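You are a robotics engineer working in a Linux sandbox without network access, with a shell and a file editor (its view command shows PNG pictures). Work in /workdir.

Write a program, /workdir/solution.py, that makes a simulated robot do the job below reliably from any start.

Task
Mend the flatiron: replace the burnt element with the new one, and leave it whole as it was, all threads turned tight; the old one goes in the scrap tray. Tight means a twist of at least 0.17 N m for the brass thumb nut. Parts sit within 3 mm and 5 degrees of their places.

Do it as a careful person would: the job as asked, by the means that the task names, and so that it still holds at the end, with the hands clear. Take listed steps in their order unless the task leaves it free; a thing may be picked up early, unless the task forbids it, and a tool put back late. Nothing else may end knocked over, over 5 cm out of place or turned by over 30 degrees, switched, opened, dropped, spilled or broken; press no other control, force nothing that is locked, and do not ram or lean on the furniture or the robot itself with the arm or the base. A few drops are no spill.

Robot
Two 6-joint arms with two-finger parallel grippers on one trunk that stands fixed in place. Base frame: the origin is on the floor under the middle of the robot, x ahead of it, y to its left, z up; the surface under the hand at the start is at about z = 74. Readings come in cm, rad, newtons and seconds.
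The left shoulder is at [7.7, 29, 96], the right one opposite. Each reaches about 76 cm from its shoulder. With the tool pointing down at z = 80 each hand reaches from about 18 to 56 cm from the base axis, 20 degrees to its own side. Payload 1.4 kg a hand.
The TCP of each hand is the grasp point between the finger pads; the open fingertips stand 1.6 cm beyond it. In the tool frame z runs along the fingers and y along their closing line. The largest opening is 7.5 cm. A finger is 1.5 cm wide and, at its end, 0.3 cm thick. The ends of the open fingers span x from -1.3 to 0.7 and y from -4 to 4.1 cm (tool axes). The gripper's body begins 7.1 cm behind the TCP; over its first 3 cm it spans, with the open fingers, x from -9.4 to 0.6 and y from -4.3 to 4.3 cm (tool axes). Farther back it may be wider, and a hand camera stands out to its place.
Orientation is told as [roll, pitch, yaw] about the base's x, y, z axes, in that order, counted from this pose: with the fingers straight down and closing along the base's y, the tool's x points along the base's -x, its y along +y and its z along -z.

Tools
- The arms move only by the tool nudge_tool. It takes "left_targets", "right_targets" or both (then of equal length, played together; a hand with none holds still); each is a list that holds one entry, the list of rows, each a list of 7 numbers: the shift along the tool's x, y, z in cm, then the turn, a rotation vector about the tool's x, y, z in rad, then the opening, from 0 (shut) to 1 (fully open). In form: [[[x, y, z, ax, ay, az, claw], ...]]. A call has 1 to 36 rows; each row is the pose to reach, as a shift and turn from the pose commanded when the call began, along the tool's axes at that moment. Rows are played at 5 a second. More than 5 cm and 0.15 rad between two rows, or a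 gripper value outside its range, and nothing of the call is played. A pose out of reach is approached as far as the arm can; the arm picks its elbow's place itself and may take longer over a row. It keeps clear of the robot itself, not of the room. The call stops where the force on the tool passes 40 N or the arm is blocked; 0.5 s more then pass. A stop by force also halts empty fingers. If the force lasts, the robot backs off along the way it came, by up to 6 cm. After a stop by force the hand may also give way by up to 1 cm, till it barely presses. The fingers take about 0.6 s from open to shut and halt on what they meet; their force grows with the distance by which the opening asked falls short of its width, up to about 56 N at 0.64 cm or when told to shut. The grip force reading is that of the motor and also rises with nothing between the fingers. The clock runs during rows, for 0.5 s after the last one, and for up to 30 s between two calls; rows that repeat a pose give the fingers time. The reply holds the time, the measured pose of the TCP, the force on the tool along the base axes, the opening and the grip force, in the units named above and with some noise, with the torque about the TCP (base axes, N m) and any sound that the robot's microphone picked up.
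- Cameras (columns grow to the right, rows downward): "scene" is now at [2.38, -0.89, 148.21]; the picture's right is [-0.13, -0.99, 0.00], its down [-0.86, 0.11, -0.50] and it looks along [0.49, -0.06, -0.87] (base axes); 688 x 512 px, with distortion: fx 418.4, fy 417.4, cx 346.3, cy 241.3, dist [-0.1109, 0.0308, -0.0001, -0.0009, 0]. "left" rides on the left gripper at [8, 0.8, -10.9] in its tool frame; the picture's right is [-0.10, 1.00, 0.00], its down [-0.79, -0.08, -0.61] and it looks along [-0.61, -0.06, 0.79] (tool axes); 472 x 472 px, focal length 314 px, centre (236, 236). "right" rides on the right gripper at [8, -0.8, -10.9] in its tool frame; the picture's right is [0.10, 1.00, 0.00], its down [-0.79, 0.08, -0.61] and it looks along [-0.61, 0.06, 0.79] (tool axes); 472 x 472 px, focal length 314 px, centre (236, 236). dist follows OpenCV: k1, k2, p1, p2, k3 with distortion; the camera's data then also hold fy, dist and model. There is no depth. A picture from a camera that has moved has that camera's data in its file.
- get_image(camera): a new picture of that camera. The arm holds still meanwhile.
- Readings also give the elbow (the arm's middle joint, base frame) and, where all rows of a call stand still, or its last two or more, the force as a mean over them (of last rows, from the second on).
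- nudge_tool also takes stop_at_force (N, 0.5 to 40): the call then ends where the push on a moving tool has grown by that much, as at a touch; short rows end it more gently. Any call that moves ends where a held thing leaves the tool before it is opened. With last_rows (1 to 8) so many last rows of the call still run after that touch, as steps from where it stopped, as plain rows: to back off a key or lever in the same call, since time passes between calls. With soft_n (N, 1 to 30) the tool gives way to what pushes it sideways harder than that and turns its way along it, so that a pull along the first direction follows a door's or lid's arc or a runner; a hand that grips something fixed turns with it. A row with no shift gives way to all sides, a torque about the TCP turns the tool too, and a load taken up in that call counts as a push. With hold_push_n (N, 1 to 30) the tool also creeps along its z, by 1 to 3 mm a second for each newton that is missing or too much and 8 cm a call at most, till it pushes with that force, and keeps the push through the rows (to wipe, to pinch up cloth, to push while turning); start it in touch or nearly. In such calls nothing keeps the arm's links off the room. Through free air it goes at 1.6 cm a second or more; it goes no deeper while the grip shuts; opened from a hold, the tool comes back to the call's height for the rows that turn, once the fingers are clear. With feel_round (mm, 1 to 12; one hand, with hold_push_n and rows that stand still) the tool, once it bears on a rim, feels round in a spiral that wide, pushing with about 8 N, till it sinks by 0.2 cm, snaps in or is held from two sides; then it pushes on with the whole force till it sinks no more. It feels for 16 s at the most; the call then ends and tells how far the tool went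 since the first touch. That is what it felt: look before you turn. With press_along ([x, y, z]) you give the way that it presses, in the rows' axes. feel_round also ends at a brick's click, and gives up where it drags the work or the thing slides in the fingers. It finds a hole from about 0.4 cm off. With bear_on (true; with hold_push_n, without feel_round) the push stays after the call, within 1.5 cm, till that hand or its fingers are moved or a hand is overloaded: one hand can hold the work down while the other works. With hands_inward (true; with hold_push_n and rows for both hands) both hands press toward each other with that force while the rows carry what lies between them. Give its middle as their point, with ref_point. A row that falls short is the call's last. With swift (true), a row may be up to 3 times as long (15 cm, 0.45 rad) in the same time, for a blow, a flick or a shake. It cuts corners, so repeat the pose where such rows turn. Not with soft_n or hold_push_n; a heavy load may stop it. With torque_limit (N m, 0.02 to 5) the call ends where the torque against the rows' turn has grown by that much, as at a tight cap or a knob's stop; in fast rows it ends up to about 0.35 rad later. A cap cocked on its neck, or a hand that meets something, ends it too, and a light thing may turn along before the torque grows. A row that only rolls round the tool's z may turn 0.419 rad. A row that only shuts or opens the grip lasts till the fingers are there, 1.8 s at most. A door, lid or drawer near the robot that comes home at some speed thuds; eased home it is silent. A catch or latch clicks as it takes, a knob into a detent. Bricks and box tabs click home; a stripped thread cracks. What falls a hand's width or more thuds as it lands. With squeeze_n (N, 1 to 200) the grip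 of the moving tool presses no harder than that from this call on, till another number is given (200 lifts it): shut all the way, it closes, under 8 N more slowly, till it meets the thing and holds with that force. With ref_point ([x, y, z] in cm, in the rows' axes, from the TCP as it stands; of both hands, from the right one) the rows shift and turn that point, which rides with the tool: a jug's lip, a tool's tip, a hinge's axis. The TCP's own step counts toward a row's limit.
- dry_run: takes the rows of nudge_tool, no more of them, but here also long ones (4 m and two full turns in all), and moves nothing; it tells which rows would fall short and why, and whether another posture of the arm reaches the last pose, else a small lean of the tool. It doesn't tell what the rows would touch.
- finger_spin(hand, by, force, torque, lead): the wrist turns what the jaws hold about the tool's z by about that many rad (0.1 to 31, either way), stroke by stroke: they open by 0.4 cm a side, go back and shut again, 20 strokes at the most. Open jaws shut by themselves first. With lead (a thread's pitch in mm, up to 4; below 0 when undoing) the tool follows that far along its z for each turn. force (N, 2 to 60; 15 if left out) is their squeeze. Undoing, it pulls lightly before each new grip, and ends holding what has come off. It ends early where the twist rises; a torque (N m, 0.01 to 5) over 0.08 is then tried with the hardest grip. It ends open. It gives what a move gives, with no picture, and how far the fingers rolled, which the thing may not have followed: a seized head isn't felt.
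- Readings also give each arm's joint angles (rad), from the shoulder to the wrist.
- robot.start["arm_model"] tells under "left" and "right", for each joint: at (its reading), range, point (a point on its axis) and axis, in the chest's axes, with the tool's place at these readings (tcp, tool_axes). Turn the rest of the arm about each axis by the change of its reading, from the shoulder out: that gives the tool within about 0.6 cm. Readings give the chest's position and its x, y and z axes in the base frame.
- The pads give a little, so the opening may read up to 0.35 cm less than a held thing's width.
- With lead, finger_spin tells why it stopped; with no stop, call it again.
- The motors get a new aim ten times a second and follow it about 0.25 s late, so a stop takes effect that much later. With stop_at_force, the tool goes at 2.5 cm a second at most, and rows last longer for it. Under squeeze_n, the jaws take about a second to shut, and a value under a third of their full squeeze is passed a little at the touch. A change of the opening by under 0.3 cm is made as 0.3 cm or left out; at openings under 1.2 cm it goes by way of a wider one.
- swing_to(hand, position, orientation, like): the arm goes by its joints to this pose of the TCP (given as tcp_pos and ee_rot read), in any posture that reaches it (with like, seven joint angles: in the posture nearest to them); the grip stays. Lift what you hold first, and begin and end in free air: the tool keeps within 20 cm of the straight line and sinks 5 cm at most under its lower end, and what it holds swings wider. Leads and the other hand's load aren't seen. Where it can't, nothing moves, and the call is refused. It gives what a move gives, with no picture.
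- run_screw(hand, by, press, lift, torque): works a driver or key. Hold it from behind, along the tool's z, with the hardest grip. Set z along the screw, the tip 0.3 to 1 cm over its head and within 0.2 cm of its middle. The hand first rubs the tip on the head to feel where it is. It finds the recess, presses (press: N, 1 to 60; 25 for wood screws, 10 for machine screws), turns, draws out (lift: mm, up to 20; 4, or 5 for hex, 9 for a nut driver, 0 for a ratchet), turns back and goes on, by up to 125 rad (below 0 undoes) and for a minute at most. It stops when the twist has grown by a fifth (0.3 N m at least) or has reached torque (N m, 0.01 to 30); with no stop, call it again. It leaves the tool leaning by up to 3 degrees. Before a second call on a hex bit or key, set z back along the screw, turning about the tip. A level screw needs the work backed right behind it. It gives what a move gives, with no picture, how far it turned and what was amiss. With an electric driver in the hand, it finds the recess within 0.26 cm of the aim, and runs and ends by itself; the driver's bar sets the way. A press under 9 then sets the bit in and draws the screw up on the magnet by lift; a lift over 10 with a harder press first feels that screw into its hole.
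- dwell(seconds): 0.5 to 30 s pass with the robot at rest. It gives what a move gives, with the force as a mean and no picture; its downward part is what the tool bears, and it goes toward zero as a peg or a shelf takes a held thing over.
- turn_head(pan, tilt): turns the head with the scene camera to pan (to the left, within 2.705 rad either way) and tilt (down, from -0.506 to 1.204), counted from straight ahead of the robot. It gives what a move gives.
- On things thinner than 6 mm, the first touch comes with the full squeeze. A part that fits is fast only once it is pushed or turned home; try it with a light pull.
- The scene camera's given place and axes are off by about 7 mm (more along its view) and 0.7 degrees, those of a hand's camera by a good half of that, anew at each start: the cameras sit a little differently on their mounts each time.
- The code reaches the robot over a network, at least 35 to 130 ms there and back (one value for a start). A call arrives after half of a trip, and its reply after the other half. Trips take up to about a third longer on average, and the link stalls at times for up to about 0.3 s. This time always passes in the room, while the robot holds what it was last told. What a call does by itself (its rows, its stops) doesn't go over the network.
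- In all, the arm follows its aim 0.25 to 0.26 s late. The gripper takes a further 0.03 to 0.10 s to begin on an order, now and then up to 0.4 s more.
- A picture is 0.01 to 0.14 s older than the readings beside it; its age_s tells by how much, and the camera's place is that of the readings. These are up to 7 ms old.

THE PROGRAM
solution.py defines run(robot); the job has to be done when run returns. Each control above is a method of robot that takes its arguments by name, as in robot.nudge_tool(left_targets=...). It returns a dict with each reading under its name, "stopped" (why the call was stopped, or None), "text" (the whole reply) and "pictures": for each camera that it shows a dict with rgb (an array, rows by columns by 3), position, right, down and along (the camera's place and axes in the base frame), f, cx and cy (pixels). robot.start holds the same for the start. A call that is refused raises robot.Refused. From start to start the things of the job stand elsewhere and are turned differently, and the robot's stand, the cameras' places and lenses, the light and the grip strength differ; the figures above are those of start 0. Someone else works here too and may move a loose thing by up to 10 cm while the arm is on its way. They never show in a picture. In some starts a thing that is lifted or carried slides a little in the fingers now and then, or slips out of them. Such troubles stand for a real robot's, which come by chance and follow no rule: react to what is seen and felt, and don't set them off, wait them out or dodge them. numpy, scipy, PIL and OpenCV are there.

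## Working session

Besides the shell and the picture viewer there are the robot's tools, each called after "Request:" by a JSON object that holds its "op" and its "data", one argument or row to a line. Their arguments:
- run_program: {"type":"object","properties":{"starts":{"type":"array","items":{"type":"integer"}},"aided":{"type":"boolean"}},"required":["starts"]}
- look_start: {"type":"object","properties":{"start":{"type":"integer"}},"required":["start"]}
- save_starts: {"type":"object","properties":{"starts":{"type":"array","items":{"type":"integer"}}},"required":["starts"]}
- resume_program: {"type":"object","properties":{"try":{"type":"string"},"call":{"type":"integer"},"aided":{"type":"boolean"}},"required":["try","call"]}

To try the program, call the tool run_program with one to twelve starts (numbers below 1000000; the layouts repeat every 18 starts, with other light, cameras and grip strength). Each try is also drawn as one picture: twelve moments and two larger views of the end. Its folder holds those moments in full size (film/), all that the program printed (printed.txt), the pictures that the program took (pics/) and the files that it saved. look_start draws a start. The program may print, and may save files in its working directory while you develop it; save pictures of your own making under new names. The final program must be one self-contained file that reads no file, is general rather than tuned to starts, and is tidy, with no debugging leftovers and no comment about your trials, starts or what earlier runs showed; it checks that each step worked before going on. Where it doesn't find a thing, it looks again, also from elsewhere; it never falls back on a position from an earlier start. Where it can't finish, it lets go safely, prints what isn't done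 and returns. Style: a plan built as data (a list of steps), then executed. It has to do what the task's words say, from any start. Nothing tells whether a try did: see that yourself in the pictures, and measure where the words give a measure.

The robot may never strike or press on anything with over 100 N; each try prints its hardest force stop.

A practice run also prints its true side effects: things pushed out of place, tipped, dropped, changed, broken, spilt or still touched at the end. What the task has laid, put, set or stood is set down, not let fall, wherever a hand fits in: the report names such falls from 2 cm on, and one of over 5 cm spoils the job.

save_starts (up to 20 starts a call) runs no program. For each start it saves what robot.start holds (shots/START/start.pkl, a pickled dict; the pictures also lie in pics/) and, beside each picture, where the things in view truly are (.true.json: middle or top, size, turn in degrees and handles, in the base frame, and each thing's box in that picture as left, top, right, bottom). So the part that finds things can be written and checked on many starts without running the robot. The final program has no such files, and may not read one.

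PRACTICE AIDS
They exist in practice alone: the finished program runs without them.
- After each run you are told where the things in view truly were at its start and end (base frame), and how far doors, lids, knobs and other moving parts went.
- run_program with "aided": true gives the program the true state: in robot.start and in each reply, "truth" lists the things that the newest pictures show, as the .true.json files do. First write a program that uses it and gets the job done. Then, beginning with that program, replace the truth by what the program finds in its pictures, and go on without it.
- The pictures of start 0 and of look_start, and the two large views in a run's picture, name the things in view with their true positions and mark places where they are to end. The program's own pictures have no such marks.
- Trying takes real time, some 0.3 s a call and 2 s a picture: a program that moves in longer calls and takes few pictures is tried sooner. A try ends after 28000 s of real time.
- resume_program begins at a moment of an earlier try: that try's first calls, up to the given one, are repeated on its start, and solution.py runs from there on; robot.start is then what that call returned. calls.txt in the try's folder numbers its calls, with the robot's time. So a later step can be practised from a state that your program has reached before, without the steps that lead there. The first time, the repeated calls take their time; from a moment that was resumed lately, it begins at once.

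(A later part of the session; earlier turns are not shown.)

```bash
cd /workdir; ls; ls dev dev/src runs; cat dev/build.sh; cat dev/src/*.py
```

```text
dev
pics
runs
shots
solution.py
start0
view
dev:
ba2.py
ba3.py
build.sh
cal3_004_start0.pkl
cal3_004_start2.pkl
cal_004_start0.pkl
cal_004_start2.pkl
dense.py
e1.py
e10.py
e11.py
e12.py
e13.py
e2.py
e3.py
e4.py
e5.py
e6.py
e7.py
e8.py
e9.py
fingers.pkl
fingers.py
fingers2.py
fitk.py
kp.py
lib0.py
lib1.py
mont.py
obs_004_start0.pkl
obs_004_start2.pkl
ortho.py
sfm.py
sfm_004_start0.pkl
sfm_004_start2.pkl
short.sh
sol.py
src
truth_table.py

dev/src:
00_head.py
10_geometry.py
20_shapes.py
30_vision.py

runs:
002_start0
003_start0
004_start0
004_start2
005_start0
006_start0
007_start0
008_start0
009_start0
010_start0
011_start0
012_start0
013_start0
014_start0
015_start0
#!/bin/sh
cd /workdir; cat dev/src/[0-9]*.py > dev/sol.py
"""Mend the flatiron: strip it, swap the burnt element for the new one and build it up again.

Lengths are in cm, angles in rad. A pose is a 4 x 4 matrix; a step between two poses is a shift
and a rotation vector. The frame of every part of the iron has x toward the tip and its origin
in the part's underside.
"""
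import cv2
import numpy as np
from scipy.spatial.transform import Rotation


class Trouble(Exception):
    """A step did not work."""


# ---------------------------------------------------------------------------------- geometry

def vec(*values):
    return np.array(values, float)


def unit(v):
    return v / (np.linalg.norm(v, axis=-1, keepdims=True) + 1e-12)


def wrap(angle):
    return (angle + np.pi) % (2 * np.pi) - np.pi


def pose(position=(0, 0, 0), turn=(0, 0, 0)):
    position, turn = np.broadcast_arrays(np.array(position, float), np.array(turn, float))
    T = np.tile(np.eye(4), position.shape[:-1] + (1, 1))
    T[..., :3, :3] = Rotation.from_rotvec(turn.reshape(-1, 3).copy()).as_matrix().reshape(turn.shape + (3,))
    T[..., :3, 3] = position
    return T


def flat(x=0., y=0., z=0., yaw=0.):
    x, y, z, yaw = np.broadcast_arrays(x, y, z, yaw)
    return pose(np.stack([x, y, z], -1), np.stack([0 * yaw, 0 * yaw, yaw], -1))


def inverse(T):
    return np.linalg.inv(T)


def apply(T, points):
    return np.asarray(points, float) @ np.swapaxes(T[..., :3, :3], -1, -2) + T[..., None, :3, 3]


def point(T, x=0., y=0., z=0.):
    return T[..., :3, :] @ vec(x, y, z, 1)


def yaw_of(T):
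    return np.arctan2(T[..., 1, 0], T[..., 0, 0])


def tilt_of(T):
    return np.arccos(np.clip(T[2, 2], -1, 1))


def level(T, z):
    """The upright pose at height z that has the place and the heading of T."""
    return flat(T[0, 3], T[1, 3], z, yaw_of(T))


def raised(T, dz):
    return flat(z=dz) @ T


def step_between(A, B):
    return np.r_[B[:3, 3] - A[:3, 3], Rotation.from_matrix(B[:3, :3] @ A[:3, :3].T).as_rotvec()]


def stepped(T, step):
    """T shifted along the base axes and turned about its own origin."""
    result = pose(turn=step[3:]) @ T
    result[:3, 3] = T[:3, 3] + step[:3]
    return result


def apart(A, B):
    return np.linalg.norm(A[..., :2, 3] - B[..., :2, 3], axis=-1)


def downward(x, y, z, yaw=0., pitch=0., roll=0.):
    """A tool pose with the fingers down; at zero yaw the hand's camera is on the -x side."""
    return flat(x, y, z, yaw) @ pose(turn=(0, pitch, 0)) @ pose(turn=(roll, 0, 0)) @ np.diag([-1., 1, -1, 1])


# ------------------------------------------------------------------------------------ shapes

def disc(x, y, radius):
    angles = np.arange(20) * np.pi / 10
    return np.c_[x + radius * np.cos(angles), y + radius * np.sin(angles)]


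def slab(x, y, length, width, corner=0.):
    """A rectangle with rounded corners."""
    arc = np.linspace(0, np.pi / 2, 6) if corner else vec(0)
    return np.vstack([
        vec(x + sx * (length / 2 - corner), y + sy * (width / 2 - corner))
        + corner * np.c_[np.cos(arc + k * np.pi / 2), np.sin(arc + k * np.pi / 2)]
        for k, (sx, sy) in enumerate([(1, 1), (-1, 1), (-1, -1), (1, -1)])])


def boat(stations, half_widths):
    side = np.c_[stations, half_widths]
    return np.vstack([side * [1, -1], side[::-1]])


class Prism:
    """A convex upright prism; without height it is a mark or the mouth of a hole.

    Its `edges` are those that show in a picture: the far and the near rim of the top,
    the foot, and the upright sides. `shade` is the look of its top.
    """

    def __init__(self, outline, bottom, top, edges="far near foot sides", shade=None):
        self.outline, self.bottom, self.top, self.edges, self.shade = outline, bottom, top, edges, shade
        sides = np.roll(outline, -1, 0) - outline
        lengths = np.linalg.norm(sides, axis=1)
        self.normals = unit(sides)[:, ::-1] * [1, -1]
        self.limits = (self.normals * outline).sum(1)
        count = int(np.clip(lengths.sum() / 0.35, 14, 200))
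        along = (np.arange(count) + 0.5) * lengths.sum() / count
        self.side = np.searchsorted(np.cumsum(lengths), along)
        self.tangents = np.c_[unit(sides)[self.side], np.zeros(count)]
        rest = along - (np.cumsum(lengths) - lengths)[self.side]
        self.rim = outline[self.side] + rest[:, None] * self.tangents[:, :2]

    def outside(self, points):
        """How far points lie outside the outline."""
        return (points[..., :2] @ self.normals.T - self.limits).max(-1)

    def contour(self, eye):
        """Points of the edges that face an eye or stand out against the background, with tangents."""
        ahead = self.normals @ eye[:2] - self.limits
        height = self.top - self.bottom
        rim = np.c_[self.rim, np.full(len(self.rim), self.top)]
        wall = ahead[self.side] * height / ((eye - rim) ** 2).sum(1)
        top = np.where(wall > 0, "near" in self.edges, "far" in self.edges)
        foot = (wall > 0.008) & ("foot" in self.edges)
        points, tangents = [rim[top], rim[foot] - [0, 0, height]], [self.tangents[top], self.tangents[foot]]
        if "sides" in self.edges:
            heights = np.arange(self.bottom + 0.2, self.top - 0.1, 0.3)
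            for corner in self.outline[(ahead > 0) != np.roll(ahead > 0, 1)]:
                points.append(np.c_[np.tile(corner, (len(heights), 1)), heights])
                tangents.append(np.tile([0., 0, 1], (len(heights), 1)))
        return np.vstack(points), np.vstack(tangents)

    def hides(self, points, eye):
        normals = np.vstack([np.c_[self.normals, np.zeros(len(self.normals))], [0, 0, 1], [0, 0, -1]])
        room = np.r_[self.limits, self.top, -self.bottom] - 0.02 - points @ normals.T
        rate = (eye - points) @ normals.T + 1e-9
        enter = np.where(rate < 0, room / rate, 0).max(1)
        return enter < np.where(rate > 0, room / rate, 1).min(1)

    def shifted(self, x=0., z=0.):
        return Prism(self.outline + [x, 0], self.bottom + z, self.top + z, self.edges, self.shade)


def hidden(shape, points, eye):
    return np.any([prism.hides(points, eye) for prism in shape], axis=0)


def contour(shape, eye):
    """The edge points of a list of prisms that an eye can see, their tangents and their prisms."""
    pieces = [prism.contour(eye) for prism in shape]
    points, tangents = (np.vstack(column) for column in zip(*pieces))
    owners = np.repeat(np.arange(len(shape)), [len(piece[0]) for piece in pieces])
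    seen = ~hidden(shape, points, eye)
    return points[seen], tangents[seen], owners[seen]


# ------------------------------------------------------------------------------------ vision

class Picture:
    """A camera's picture with the camera's pose; `free` marks what the gripper doesn't hide."""

    def __init__(self, data, eye=None):
        self.rgb = cv2.GaussianBlur(np.asarray(data["rgb"], np.float32), (0, 0), 0.6)
        self.focal = vec(data["f"], data.get("fy", data["f"]))
        self.centre = vec(data["cx"], data["cy"]) - 0.5
        self.dist = data.get("dist", np.zeros(5))
        self.eye = self.given_pose(data) if eye is None else eye
        self.free = np.pad(np.ones(np.array(self.rgb.shape[:2]) - 6, np.uint8), 3)

    @staticmethod
    def given_pose(data):
        axes = np.array([data["right"], data["down"], data["along"]]).T
        return pose(data["position"], Rotation.from_matrix(axes).as_rotvec())

    def project(self, points):
        local = (points - self.eye[:3, 3]) @ self.eye[:3, :3]
        x, y = np.moveaxis(local[..., :2] / np.maximum(local[..., 2:], 0.5), -1, 0)
        k1, k2, p1, p2, k3 = self.dist
        r2 = np.minimum(x * x + y * y, 2)
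        radial = 1 + r2 * (k1 + r2 * (k2 + r2 * k3))
        bent = [x * radial + 2 * p1 * x * y + p2 * (r2 + 2 * x * x),
                y * radial + 2 * p2 * x * y + p1 * (r2 + 2 * y * y)]
        return np.stack(bent, -1) * self.focal + self.centre

    def blank(self, points):
        """Leave out the part of the picture that the hull of these points covers."""
        hull = cv2.convexHull(self.project(points).round().astype(np.int32))
        cv2.fillConvexPoly(self.free, hull, 0)
        cv2.polylines(self.free, [hull], True, 0, 5)

    def sample(self, pixels, image=None):
        grid = np.array(pixels, np.float32, ndmin=3)
        values = cv2.remap(self.rgb if image is None else image, grid, None, cv2.INTER_LINEAR,
                           borderMode=cv2.BORDER_REPLICATE)
        return values if np.ndim(pixels) == 3 else values[0]

    def shows(self, points):
        return self.sample(self.project(points), self.free) > 0

    def nearest_edges(self, points, tangents, reach):
        """Seek an edge across each tangent: its pixel, its normal and its clearness from 0 to 1."""
        pixels = self.project(points)
        along = unit(self.project(points + 0.01 * tangents) - pixels)
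        across = along[:, ::-1] * [1, -1]
        offsets = np.arange(-np.ceil(reach) - 1.5, np.ceil(reach) + 1.6, 0.5)
        line = pixels[:, None] + offsets[:, None] * across[:, None]
        colour = sum(self.sample(line + k * along[:, None]) for k in (-1, 0, 1)) / 3
        slope = np.linalg.norm(colour[:, 2:] - colour[:, :-2], axis=2)
        contrast = (slope / (colour[:, 1:-1].mean(2) + 40))[:, 1:-1]
        before, here, after = slope[:, :-2], slope[:, 1:-1], slope[:, 2:]
        offsets = offsets[2:-2]
        merit = ((here >= before) & (here > after)) * contrast / (contrast + 0.3)
        best = np.arange(len(points)), np.argmax(merit * np.exp(-(offsets / reach) ** 2), axis=1)
        finer = 0.25 * (after - before)[best] / np.maximum((2 * here - before - after)[best], 1e-6)
        clear = (merit[best] > 0) * np.clip((contrast[best] - 0.025) / 0.06, 0, 1)
        return pixels + (offsets[best[1]] + np.clip(finer, -0.5, 0.5))[:, None] * across, across, clear


def fit(shape, guess, pictures, spread, reaches=(6, 4, 3, 2, 2, 1.5), start=None):
    """Draw a shape onto the edges in pictures; `spread` is how far each freedom may be off the guess.

    Gives the pose, the share of the edge points in view that lie on an edge, and their number.
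    """
    T = guess if start is None else start
    prior = 1 / np.array(spread, float) ** 2
    for reach in reaches:
        slopes, misses, clear = [], [], []
        for picture in pictures:
            points, tangents, _ = contour(shape, point(inverse(T) @ picture.eye))
            shown = picture.shows(apply(T, points))
            if shown.any():
                points, tangents = points[shown], tangents[shown]
                edges, across, clearness = picture.nearest_edges(apply(T, points), tangents @ T[:3, :3].T, reach)
                moved = picture.project(apply(T @ pose(*np.split(1e-4 * np.eye(7, 6), 2, axis=1)), points))
                miss = ((edges - moved) * across).sum(-1)
                slopes.append((miss[6] - miss[:6]).T / 1e-4)
                misses.append(miss[6])
                clear.append(clearness)
        if not misses:
            return T, 0., 0
        J, miss, clear = np.vstack(slopes), np.concatenate(misses), np.concatenate(clear)
        off, step = step_between(np.eye(4), inverse(guess) @ T), np.zeros(6)
        for scale in (0.6, 0.4, 0.3):
            weight = clear / (1 + ((miss - J @ step) / (scale * reach)) ** 2)
            step = np.linalg.solve(J.T * weight @ J + np.diag(prior), J.T @ (weight * miss) - prior * off)
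        T = T @ pose(step[:3], step[3:])
    return T, np.mean(clear * (np.abs(miss - J @ step) < 1.2)), len(miss)
```

```bash
cd /workdir; cat dev/lib0.py; echo -------; cat dev/lib1.py; echo ------; cat dev/sfm.py; echo -----; cat dev/ba3.py
```

```text
import numpy as np, cv2, pickle, time
from scipy.spatial.transform import Rotation as Rot
np.set_printoptions(precision=3, suppress=True, linewidth=160)
R0=np.diag([-1.,1.,-1.])
def rpy2R(r): return Rot.from_euler('xyz',r).as_matrix()@R0
def R2rpy(R): return Rot.from_matrix(R@R0).as_euler('xyz')
def rv(R): return Rot.from_matrix(R).as_rotvec()
def ex(v): return Rot.from_rotvec(v).as_matrix()
def down(yaw=0,pitch=0,roll=0): return rpy2R([roll,pitch,yaw])
class Arm:
    def __init__(s,robot,name):
        s.r=robot; s.n=name; s.read(robot.start); s.cp=s.p.copy(); s.cR=s.R.copy(); s.claw=min(1.,s.gap/7.5)
    def read(s,o):
        s.o=o; n=s.n
        s.p=np.array(o[n+'_tcp_pos'],float); s.R=rpy2R(o[n+'_ee_rot']); s.gap=o[n+'_finger_gap']
        s.F=np.array(o[n+'_contact_force']); s.q=np.array(o[n+'_joint angles']); s.T=np.array(o[n+'_wrist_torque'])
    def log(s,tag=''):
        print(tag,s.n,'t',s.o['clock'],'p',s.p,'err',s.p-s.cp,'rerr',np.degrees(rv(s.R@s.cR.T)).round(2),'F',s.F,'T',s.T,'gap',s.gap,'gf',s.o[s.n+'_gripper_force'],'q',s.q,'stop',s.o['stopped'])
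    def go(s,p=None,R=None,claw=None,step=3.,rstep=0.13,hold=0,tag='',**kw):
        p=s.cp.copy() if p is None else np.array(p,float); R=s.cR.copy() if R is None else R
        if claw is not None: s.claw=claw
        d=s.cR.T@(p-s.cp); w=rv(s.cR.T@R)
        n=max(1,int(np.ceil(max(np.linalg.norm(d)/step,np.linalg.norm(w)/rstep))))
        n=min(n,36-hold)
        rows=[[*map(float,d*k/n),*map(float,w*k/n),float(s.claw)] for k in list(range(1,n+1))+[n]*hold]
        o=s.r.nudge_tool(**{s.n+'_targets':[rows]},**kw)
        s.cp=p; s.cR=R; s.read(o); s.log(tag)
        if o['stopped']: print(o['text'])
        return o
    def pic(s,name=None):
        o=s.r.get_image(camera=s.n); return o
class Kin:
    def __init__(s,start,name):
        m=start['arm_model'][name]; s.idx=[0,1,3,4,5,6]
        s.at=np.array(m['at'])[s.idx]; s.rng=np.array(m['range'])[s.idx]
        c=np.array([0,0,96.])
        s.pt=np.array(m['point'])[s.idx]+c; s.ax=np.array(m['axis'])[s.idx]; s.ax/=np.linalg.norm(s.ax,axis=1)[:,None]
        s.tcp=np.array(m['tcp'])+c; s.R=Rot.from_matrix(np.array(m['tool_axes']).T).as_matrix()
    def fk(s,q,jac=False):
        R=np.eye(3); t=np.zeros(3); P=[];A=[]
        E=Rot.from_rotvec(s.ax*(q-s.at)[:,None]).as_matrix()
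        for i in range(6):
            P.append(R@s.pt[i]+t); A.append(R@s.ax[i])
            t=t+R@(s.pt[i]-E[i]@s.pt[i]); R=R@E[i]
        p=R@s.tcp+t; R=R@s.R
        if not jac: return p,R
        A=np.array(A); return p,R,np.vstack([np.cross(A,p-np.array(P)).T,A.T])
    def ik(s,p,R,q=None):
        q=s.at.copy() if q is None else q.copy()
        for it in range(60):
            pp,RR,J=s.fk(q,True); e=np.r_[p-pp,20*rv(R@RR.T)]; J[3:]*=20
            if np.abs(e).max()<1e-2: return q
            d=np.linalg.solve(J.T@J+0.5*np.eye(6),J.T@e); d*=min(1,0.4/np.abs(d).max())
            q=np.clip(q+d,s.rng[:,0],s.rng[:,1])
        return None
CAM={'left':np.array([8,.8,-10.9]),'right':np.array([8,-.8,-10.9])}
def lookpose(name,target,dist,yaw,pitch=0,roll=0,ang=0.38):
    R=down(yaw,pitch,roll); d=np.array([-np.sin(ang),0,np.cos(ang)])
    return np.array(target)-R@(CAM[name]+d*dist),R
-------
import numpy as np, cv2, pickle, time, os
from scipy.spatial.transform import Rotation as Rot
np.set_printoptions(precision=2, suppress=True, linewidth=200)
R0=np.diag([-1.,1.,-1.])
def rpy2R(r): return Rot.from_euler('xyz',r).as_matrix()@R0
def rv(R): return Rot.from_matrix(R).as_rotvec()
def ex(v): return Rot.from_rotvec(v).as_matrix()
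def down(yaw=0,pitch=0,roll=0): return rpy2R([roll,pitch,yaw])
def Rz(a): return ex([0,0,a])
V=lambda *a: np.array(a,float)
class Kin:
    def __init__(s,start,name):
        m=start['arm_model'][name]; s.idx=[0,1,3,4,5,6]
        s.at=np.array(m['at'])[s.idx]; s.rng=np.array(m['range'])[s.idx]
        c=np.array([0,0,96.])
        s.pt=np.array(m['point'])[s.idx]+c; s.ax=np.array(m['axis'])[s.idx]; s.ax/=np.linalg.norm(s.ax,axis=1)[:,None]
        s.tcp=np.array(m['tcp'])+c; s.R=Rot.from_matrix(np.array(m['tool_axes']).T).as_matrix()
    def fk(s,q,jac=False):
        R=np.eye(3); t=np.zeros(3); P=[];A=[]
        E=Rot.from_rotvec(s.ax*(q-s.at)[:,None]).as_matrix()
        for i in range(6):
            P.append(R@s.pt[i]+t); A.append(R@s.ax[i])
            t=t+R@(s.pt[i]-E[i]@s.pt[i]); R=R@E[i]
        p=R@s.tcp+t; R=R@s.R
        if not jac: return p,R
        A=np.array(A); return p,R,np.vstack([np.cross(A,p-np.array(P)).T,A.T])
    def ik(s,p,R,q=None):
        q=s.at.copy() if q is None else q.copy()
        for it in range(60):
            pp,RR,J=s.fk(q,True); e=np.r_[p-pp,20*rv(R@RR.T)]; J[3:]*=20
            if np.abs(e).max()<1e-2: return q
            d=np.linalg.solve(J.T@J+0.5*np.eye(6),J.T@e); d*=min(1,0.4/np.abs(d).max())
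            q=np.clip(q+d,s.rng[:,0],s.rng[:,1])
        return None
CAM={'left':np.array([8,.8,-10.9]),'right':np.array([8,-.8,-10.9])}
def lookpose(name,target,dist,yaw,pitch=0,roll=0,ang=0.38):
    R=down(yaw,pitch,roll); d=np.array([-np.sin(ang),0,np.cos(ang)])
    return np.array(target)-R@(CAM[name]+d*dist),R

CAL= {'left': [-0.00655, 0.01642, 0.00835, 0.0336, 0.02974, -0.07141, 0.0025, 0.00534, 0.00043, 0.26922, -0.18215, -0.20989, 0.0, 0.00018, 1e-05, 0.00927, 0.02001, -0.03103, 0.00252, 0.00042, -3e-05, -0.00013, 0.00018, 0.00064], 'right': [0.02716, 0.03178, -0.0269, 0.00536, 0.02325, -0.00213, -0.00298, 0.00456, 0.00325, -0.1012, -0.21281, -0.26872, 0.0, -0.00013, 0.00326, 0.00098, 0.01079, -0.01073, 0.00212, 9e-05, -0.00013, 1e-05, 0.001, -0.00069]}
AM= {'arm_model': {'left': {'at': [0.51697, 0.24016, 0.00017, 1.45002, 1.4467, 1.56539, 0.51749], 'range': [[-2.58309, 3.01942], [-1.53589, 2.05949], [0.0, 0.0], [0.03491, 3.05433], [-1.53589, 1.53589], [0.03491, 3.10669], [-2.05949, 2.05949]], 'point': [[6.0, 30.0, -4.09], [7.74, 29.01, 0.0], [7.74, 29.01, 0.0], [13.2, 25.91, 25.64], [34.97, 13.53, 28.68], [38.43, 11.56, 21.3], [35.0, 13.49, 17.75]], 'axis': [[0.0, 0.0, -1.0], [0.4942, 0.8693, 0.0], [0.0, 0.0, 0.0], [0.4942, 0.8693, 0.0], [0.4942, 0.8693, 0.0], [0.8693, -0.4942, 0.0047], [-0.0014, 0.0069, 1.0]], 'slides': [False, False, False, False, False, False, False], 'tcp': [30.62, 13.4, 4.65], 'tool_axes': [[-1.0, -0.0005, -0.0014], [-0.0005, 1.0, -0.0069], [0.0014, -0.0069, -1.0]]}, 'right': {'at': [0.49375, 0.19967, 0.0, 1.49383, 1.43798, 1.57394, 0.49358], 'range': [[-2.58309, 3.01942], [-1.53589, 2.05949], [0.0, 0.0], [0.03491, 3.05433], [-1.53589, 1.53589], [0.03491, 3.10669], [-2.05949, 2.05949]], 'point': [[6.0, -30.0, -4.09], [7.76, -29.05, 0.0], [7.76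, -29.05, 0.0], [12.37, -26.57, 25.88], [34.43, -14.69, 28.83], [37.97, -12.79, 21.47], [34.53, -14.65, 17.9]], 'axis': [[0.0, 0.0, 1.0], [-0.474, 0.8805, 0.0], [0.0, 0.0, 0.0], [-0.474, 0.8805, 0.0], [-0.474, 0.8805, 0.0], [-0.8805, -0.474, -0.0101], [0.0104, 0.0021, -0.9999]], 'slides': [False, False, False, False, False, False, False], 'tcp': [30.27, -14.63, 4.76], 'tool_axes': [[-0.9999, -0.0003, -0.0104], [-0.0003, 1.0, 0.0021], [0.0104, 0.0021, -0.9999]]}}}
REC=[]; T0=time.time()
class Arm:
    def __init__(s,robot,name):
        s.r=robot; s.n=name; s.k=Kin(AM,name); y=np.array(CAL[name]); s.y=y
        s.off=y[:6]+y[12:18]*V(0,9,5.4,0,0,0); s.shift=V(.59,-.745,.81)
        s.read(robot.start); s.sync(); s.claw=min(1.,s.gap/7.5)
    def sync(s): s.cp=s.p.copy(); s.cR=s.R.copy(); s.cr=(s.rp.copy(),s.rR.copy())
    def read(s,o):
        s.o=o; n=s.n
        s.rp=np.array(o[n+'_tcp_pos'],float); s.rR=rpy2R(o[n+'_ee_rot']); s.gap=o[n+'_finger_gap']
        s.F=np.array(o[n+'_contact_force']); s.q=np.array(o[n+'_joint angles'])[s.k.idx]; s.T=np.array(o[n+'_wrist_torque'])
        p0,Ra=s.k.fk(s.q); p1,Rb=s.k.fk(s.q+s.off); s.C=Rb@Ra.T; s.c=p1+s.shift-s.C@p0
        s.p=s.C@s.rp+s.c; s.R=s.C@s.rR
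    def toread(s,p,R,q):
        q=q.copy()
        for it in range(40):
            pp,RR,J=s.k.fk(q+s.off,True); e=np.r_[p-s.shift-pp,20*rv(R@RR.T)]; J[3:]*=20
            if np.abs(e).max()<1e-3: break
            d=np.linalg.solve(J.T@J+0.1*np.eye(6),J.T@e); q=np.clip(q+d*min(1,0.4/np.abs(d).max()),s.k.rng[:,0]+[.03,.03,.25,.03,.03,.05],s.k.rng[:,1]-.05)
        else: raise RuntimeError(f'out of reach {p} {q}')
        return q
    def log(s,tag=''):
        print(tag,s.n[0],'t',s.o['clock'],int(time.time()-T0),'p',s.p,'err',s.p-s.cp,np.degrees(rv(s.R@s.cR.T)).round(1),'F',s.F,'T',s.T,'gap',s.gap,'gf',s.o[s.n+'_gripper_force'],s.extra())
    def extra(s):
        return [l for l in s.o['text'].split('\n') if not l.startswith(('clock','left_','right_','chest','head','right joints','left joints'))] or ''
    def path(s,poses,claw=None,tag=None,**kw):
        if claw is not None: s.claw=claw
        rows=[]; q=s.q
        for p,R in poses:
            q=s.toread(p,R,q); a,B=s.k.fk(q)
            rows.append([*map(float,s.cr[1].T@(a-s.cr[0])),*map(float,rv(s.cr[1].T@B)),float(s.claw)])
        o=s.r.nudge_tool(**{s.n+'_targets':[rows]},**kw)
        s.cp=np.array(p); s.cR=R; s.cr=(a,B); s.read(o)
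        if tag or s.extra(): s.log(tag)
        if o['stopped'] or 'hold_push_n' in kw or 'soft_n' in kw: s.sync()
        return o
    def go(s,p=None,R=None,claw=None,step=3.,rstep=0.12,hold=0,tag=None,**kw):
        p=s.cp.copy() if p is None else np.array(p,float); R=s.cR.copy() if R is None else R
        d=p-s.cp; w=rv(R@s.cR.T)
        n=min(max(1,int(np.ceil(max(np.linalg.norm(d)/step,np.linalg.norm(w)/rstep)))),36-hold)
        return s.path([(s.cp+d*k/n,ex(w*k/n)@s.cR) for k in list(range(1,n+1))+[n]*hold],claw,tag,**kw)
    def settle(s,p,R,tol=.06,tag=None):
        for k in range(12):
            if np.linalg.norm(s.p-p)<tol*(1+k/8) and np.linalg.norm(rv(R@s.R.T))<.008: break
            s.go(s.cp+.7*(p-s.p),ex(.7*rv(R@s.R.T))@s.cR)
        if tag: s.log(f'{tag} {k}')
    def at(s,p,R,tag=None,**kw): s.go(p,R,**kw); s.settle(np.array(p,float),R,tag=tag)
    def pic(s,tag=''):
        o=s.r.get_image(camera=s.n); P=o['pictures'][s.n]
        Rc=s.C@np.array([P['right'],P['down'],P['along']]).T; tc=s.C@P['position']+s.c+s.R@s.y[9:12]; Rc=s.R@ex(s.y[6:9])@s.R.T@Rc
        REC.append(dict(tag=tag,arm=s.n,rgb=P['rgb'],Rc=Rc,tc=tc,p=s.p,R=s.R,q=s.q,gap=s.gap,truth=o.get('truth')))
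        cv2.imwrite(f'v{len(REC):02d}_{tag}.png',P['rgb'][...,::-1]); pickle.dump(REC,open('rec.pkl','wb')); return o
def truth(o,*names):
    for t in o['truth']:
        if any(n in t['name'] for n in names): print('   T',t['name'],t.get('centre'),t['size'],t['yaw'],t.get('tilt'),t.get('foot_top_z'))
IR=np.radians(-91.7); IC=V(40.78,-5.12,0)
def iron(x,y,z): return IC+Rz(IR)@V(x,y,z)
def stroke(A,p,y0,y1,dz,w=.5,rate=.36,tag=None):
    n=int(np.ceil(abs(y1-y0)/rate))
    A.go(claw=0)
    o=A.path([(p+[0,0,dz*k/n],down(y0+(y1-y0)*k/n)) for k in range(1,n+1)],swift=True,tag=tag)
    A.go(claw=w)
    A.path([(p+[0,0,dz],down(y1+(y0-y1)*k/n)) for k in range(1,n+1)],swift=True)
    return o
------
import sys,pickle,cv2,numpy as np
sys.path.insert(0,'dev')
from lib0 import *
import scipy.sparse as sp, scipy.sparse.linalg as spl
def camof(p): 
    return Rot.from_matrix(np.array([p['right'],p['down'],p['along']]).T).as_matrix(),np.array(p['position'],float)
def sfm(rec):
    N=len(rec); masks={}
    for a in ('left','right'):
        ims=[r['pic']['rgb'].max(2) for r in rec if r['arm']==a]
        if not ims: continue
        m=np.percentile(ims,75,axis=0)<62
        masks[a]=(~(cv2.dilate(m.astype(np.uint8),np.ones((15,15),np.uint8))>0)).astype(np.uint8)
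    sift=cv2.SIFT_create(contrastThreshold=0.02,enable_precise_upscale=True)
    F=[]
    for r in rec:
        k,d=sift.detectAndCompute(cv2.cvtColor(r['pic']['rgb'],cv2.COLOR_RGB2GRAY),masks[r['arm']])
        keep=[i for i,x in enumerate(k) if x.size<14]
        F.append(((np.array([k[i].pt for i in keep])+0.5-236)/r['pic']['f'],d[keep]))
    C=[camof(r['pic']) for r in rec]
    par={}
    def find(x):
        while par.setdefault(x,x)!=x: par[x]=par[par[x]]; x=par[x]
        return x
    bf=cv2.BFMatcher()
    for i in range(N):
        for j in range(i):
            m=[a for a,b in bf.knnMatch(F[i][1],F[j][1],k=2) if a.distance<0.65*b.distance]
            if len(m)<15: continue
            a=np.array([F[i][0][x.queryIdx] for x in m]); b=np.array([F[j][0][x.trainIdx] for x in m])
            E,inl=cv2.findEssentialMat(a,b,np.eye(3),cv2.RANSAC,0.99,0.8/314)
            if E is None or inl.sum()<12: continue
            for x,ok in zip(m,inl.ravel()):
                if ok: par[find((i,x.queryIdx))]=find((j,x.trainIdx))
    tr={}
    for x in list(par): tr.setdefault(find(x),[]).append(x)
    ci=[];pi=[];uv=[];X=[]
    for t in tr.values():
        t=list({(i,tuple(F[i][0][k].round(4))):(i,k) for i,k in t}.values())
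        if len(t)<4 or len({i for i,k in t})<len(t): continue
        A=np.zeros((3,3));b=np.zeros(3)
        for i,k in t:
            d=C[i][0]@np.r_[F[i][0][k],1]; d/=np.linalg.norm(d); M=np.eye(3)-np.outer(d,d); A+=M;b+=M@C[i][1]
        if np.linalg.eigvalsh(A)[0]<0.02: continue
        x=np.linalg.solve(A,b)
        if min((C[i][0].T@(x-C[i][1]))[2] for i,k in t)<5: continue
        for i,k in t: ci.append(i);pi.append(len(X));uv.append(F[i][0][k])
        X.append(x)
    ci=np.array(ci);pi=np.array(pi);uv=np.array(uv);X=np.array(X)
    Rs=np.array([c[0] for c in C]);ts=np.array([c[1] for c in C]);R00=Rs.copy();t00=ts.copy()
    for it in range(40):
        d=X[pi]-ts[ci]; x=np.einsum('nji,nj->ni',Rs[ci],d); e=(x[:,:2]/x[:,2:]-uv)*314
        s=max(0.6,15*0.8**it); w=1/np.sqrt(1+(e**2).sum(1)/s**2)/0.4
        Jp=np.zeros((len(ci),2,3)); Jp[:,0,0]=Jp[:,1,1]=1/x[:,2]; Jp[:,:,2]=-x[:,:2]/x[:,2:]**2
        JX=314*np.einsum('nab,ncb->nac',Jp,Rs[ci])*w[:,None,None]
        Jw=np.cross(JX,d[:,None,:])
        vals=np.concatenate([Jw,-JX,JX],2); cols=np.concatenate([6*ci[:,None]+np.arange(6),6*N+3*pi[:,None]+np.arange(3)],1)
        J=sp.csr_matrix((vals.ravel(),(np.repeat(np.arange(2*len(ci)),9),np.repeat(cols,2,0).ravel())),shape=(2*len(ci),6*N+3*len(X)))
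        pw=np.r_[np.tile([1/.1**2]*3+[1/3**2]*3,N),np.full(3*len(X),1e-4)]
        pe=np.r_[np.hstack([Rot.from_matrix(Rs@R00.transpose(0,2,1)).as_rotvec(),ts-t00]).ravel(),np.zeros(3*len(X))]
        dx=-spl.spsolve((J.T@J+sp.diags(pw)).tocsc(),J.T@(e*w[:,None]).ravel()+pw*pe)
        c=dx[:6*N].reshape(N,6); Rs=Rot.from_rotvec(c[:,:3]).as_matrix()@Rs; ts=ts+c[:,3:]; X=X+dx[6*N:].reshape(-1,3)
    en=np.linalg.norm(e,axis=1)
    print('pts',len(X),'obs',len(ci),'med',np.median(en))
    return Rs,ts,X,np.bincount(ci[en<1],minlength=N)
if __name__=='__main__':
    start,rec=pickle.load(open(sys.argv[1]+'/rec.pkl','rb'))
    out=sfm(rec); print(out[3]); pickle.dump(out,open('dev/sfm_'+sys.argv[1].split('/')[-1]+'.pkl','wb'))
-----
import sys,pickle,numpy as np
sys.path.insert(0,'dev')
from sfm import *
from scipy.optimize import least_squares
run=sys.argv[1]; SAG=float(sys.argv[2])
start,rec=pickle.load(open('runs/'+run+'/rec.pkl','rb')); obs=pickle.load(open('dev/obs_'+run+'.pkl','rb'))
K={n:Kin(start,n) for n in ('left','right')}
nuts=np.array([t['centre'] for t in start['truth'] if 'nut' in t['name']])+[0,0,.8]
def chain(k,q):
    R=np.eye(3); t=np.zeros(3); P=[];A=[]
    E=Rot.from_rotvec(k.ax*(q-k.at)[:,None]).as_matrix()
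    for i in range(6):
        P.append(R@k.pt[i]+t); A.append(R@k.ax[i]); t=t+R@(k.pt[i]-E[i]@k.pt[i]); R=R@E[i]
    return np.array(P),np.array(A),R@k.tcp+t,R@k.R
def tau(k,q):
    P,A,p,R=chain(k,q)
    ms=[(1,1.4,(P[1]+P[2])/2),(2,1.0,(P[2]+P[3])/2),(3,0.45,(P[3]+P[4])/2),(4,0.4,P[5]),(5,0.7,p+R@[-4,0,-9])]
    return np.array([sum(m*9.81*np.cross((c-P[j])/100,[0,0,-1])@A[j] for l,m,c in ms if l>=j) for j in range(6)])
prev={}
for r in rec:
    q=r['q'][K[r['arm']].idx]; r['q6']=q; r['tau']=tau(K[r['arm']],q); r['dir']=np.sign(q-prev.get(r['arm'],q)); prev[r['arm']]=q
use=[i for i,r in enumerate(rec) if obs[i] and r['tag']=='rand' and r['dir'].any()]

GEO=float(sys.argv[3]); FOC=float(sys.argv[4])
def nutholes(rgb):
    P=cv2.GaussianBlur(rgb.astype(np.float32),(0,0),.6)
    br=((P[...,0]-P[...,2])/(P[...,0]+P[...,2]+20)>0.22).astype(np.uint8)
    nl,lab,st,ce=cv2.connectedComponentsWithStats(1-br)
    return [ce[k] for k in range(1,nl) if 12<st[k,4]<220 and st[k,4]>0.65*st[k,2]*st[k,3] and st[k,2]>=st[k,3]-1]
def cam(r,y):
    k=K[r['arm']]; q=r['q6']; p0,R0_=k.fk(q); P,A,p,R=chain(k,q+y[:6]+y[12:18]*r['tau']-y[18:24]*r['dir'])
    p=p+y[24]*(P[2]-P[1])/26.4+y[25]*(P[3]-P[2])/25.2+y[26:29]; B=ex([y[29],y[30],0]); p=B@(p-P[0])+P[0]; R=B@R
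    Rc,tc=camof(r['pic']); return R@ex(y[6:9])@R0_.T@Rc, p+R@(R0_.T@(tc-p0)+y[9:12])
def proj(Xw,Rm,tm,y):
    z=(Xw-tm)@Rm; n=z[:,:2]/z[:,2:]; return n*(1+y[34]*(n**2).sum(1)[:,None])*313.6*(1+y[31])+235.5+y[32:34]
s1=[.03]*3+[.05]*3+[.005]*3+[.25]*3+[SAG]*3+[SAG*4]*3+[.003]*6+[GEO]*5+[GEO/50]*2+[FOC,FOC*300,FOC*300,FOC*3]; n1=len(s1)
sig=np.tile(s1,2)
def Y(x,a): return x[9:9+n1] if a=='left' else x[9+n1:]
old=pickle.load(open('dev/cal_'+run+'.pkl','rb')); NO={}
for i in use:
    r=rec[i]; y=np.r_[old[r['arm']],np.zeros(11)]; uv=proj(nuts,*cam(r,y),y); H=np.array(nutholes(r['pic']['rgb'])).reshape(-1,2)
    NO[i]=[(k,H[np.argmin(np.linalg.norm(H-uv[k],axis=1))]) for k in range(2) if len(H) and np.linalg.norm(H-uv[k],axis=1).min()<35]
def res(x,show=False):
    out=[];ne=[]; NX=nuts+x[-6:].reshape(2,3); x=x[:-6]
    for i in use:
        y=Y(x,rec[i]['arm']); Rm,tm=cam(rec[i],y); Xw,uv,_=obs[i]
        D=Xw-[56,-8,85]; D[:,1]+=x[7]*D[:,1]+x[8]*D[:,2]
        Xw=(1+x[6])*D@ex(x[:3]).T+[56,-8,85]+x[3:6]
        out.append((proj(Xw,Rm,tm,y)-uv).ravel()/np.sqrt(len(uv)/6)/0.2)
        for k,h in NO[i]:
            e=(proj(NX[k:k+1],Rm,tm,y)[0]-h)/.6; ne.append(e/np.sqrt(1+e@e/4)**.8)
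    if show: print('rms',np.sqrt((np.concatenate(out)**2).sum()/len(use)/12)*0.2,'nuts',len(ne),np.median(np.abs(ne))*.6)
    return np.r_[np.concatenate(out+ne),x[9:]/sig]
x0=np.r_[np.zeros(9),old['left'],np.zeros(11),old['right'],np.zeros(11+6)]
s=least_squares(res,x0,x_scale='jac',max_nfev=25); x=s.x; sd=np.sqrt(np.diag(np.linalg.inv(s.jac.T@s.jac))); res(x,True)
print('nut err',x[-6:]); x=x[:-6]; sd=sd[:-6]
np.set_printoptions(precision=2)
for a in K:
    y=Y(x,a); e=Y(sd,a)
    print(a,'off',np.degrees(y[:6]),'mount',np.degrees(y[6:9]),y[9:12],'\n sag',np.degrees(y[12:18]),'back',np.degrees(y[18:24]),'\n geo',y[24:29],np.degrees(y[29:31]),'+-',e[24:29],'f',y[31:35]*[100,1,1,100],'+-',e[31:35]*[100,1,1,100])
pickle.dump({a:Y(x,a) for a in K},open('dev/cal3_'+run+'.pkl','wb'))
```

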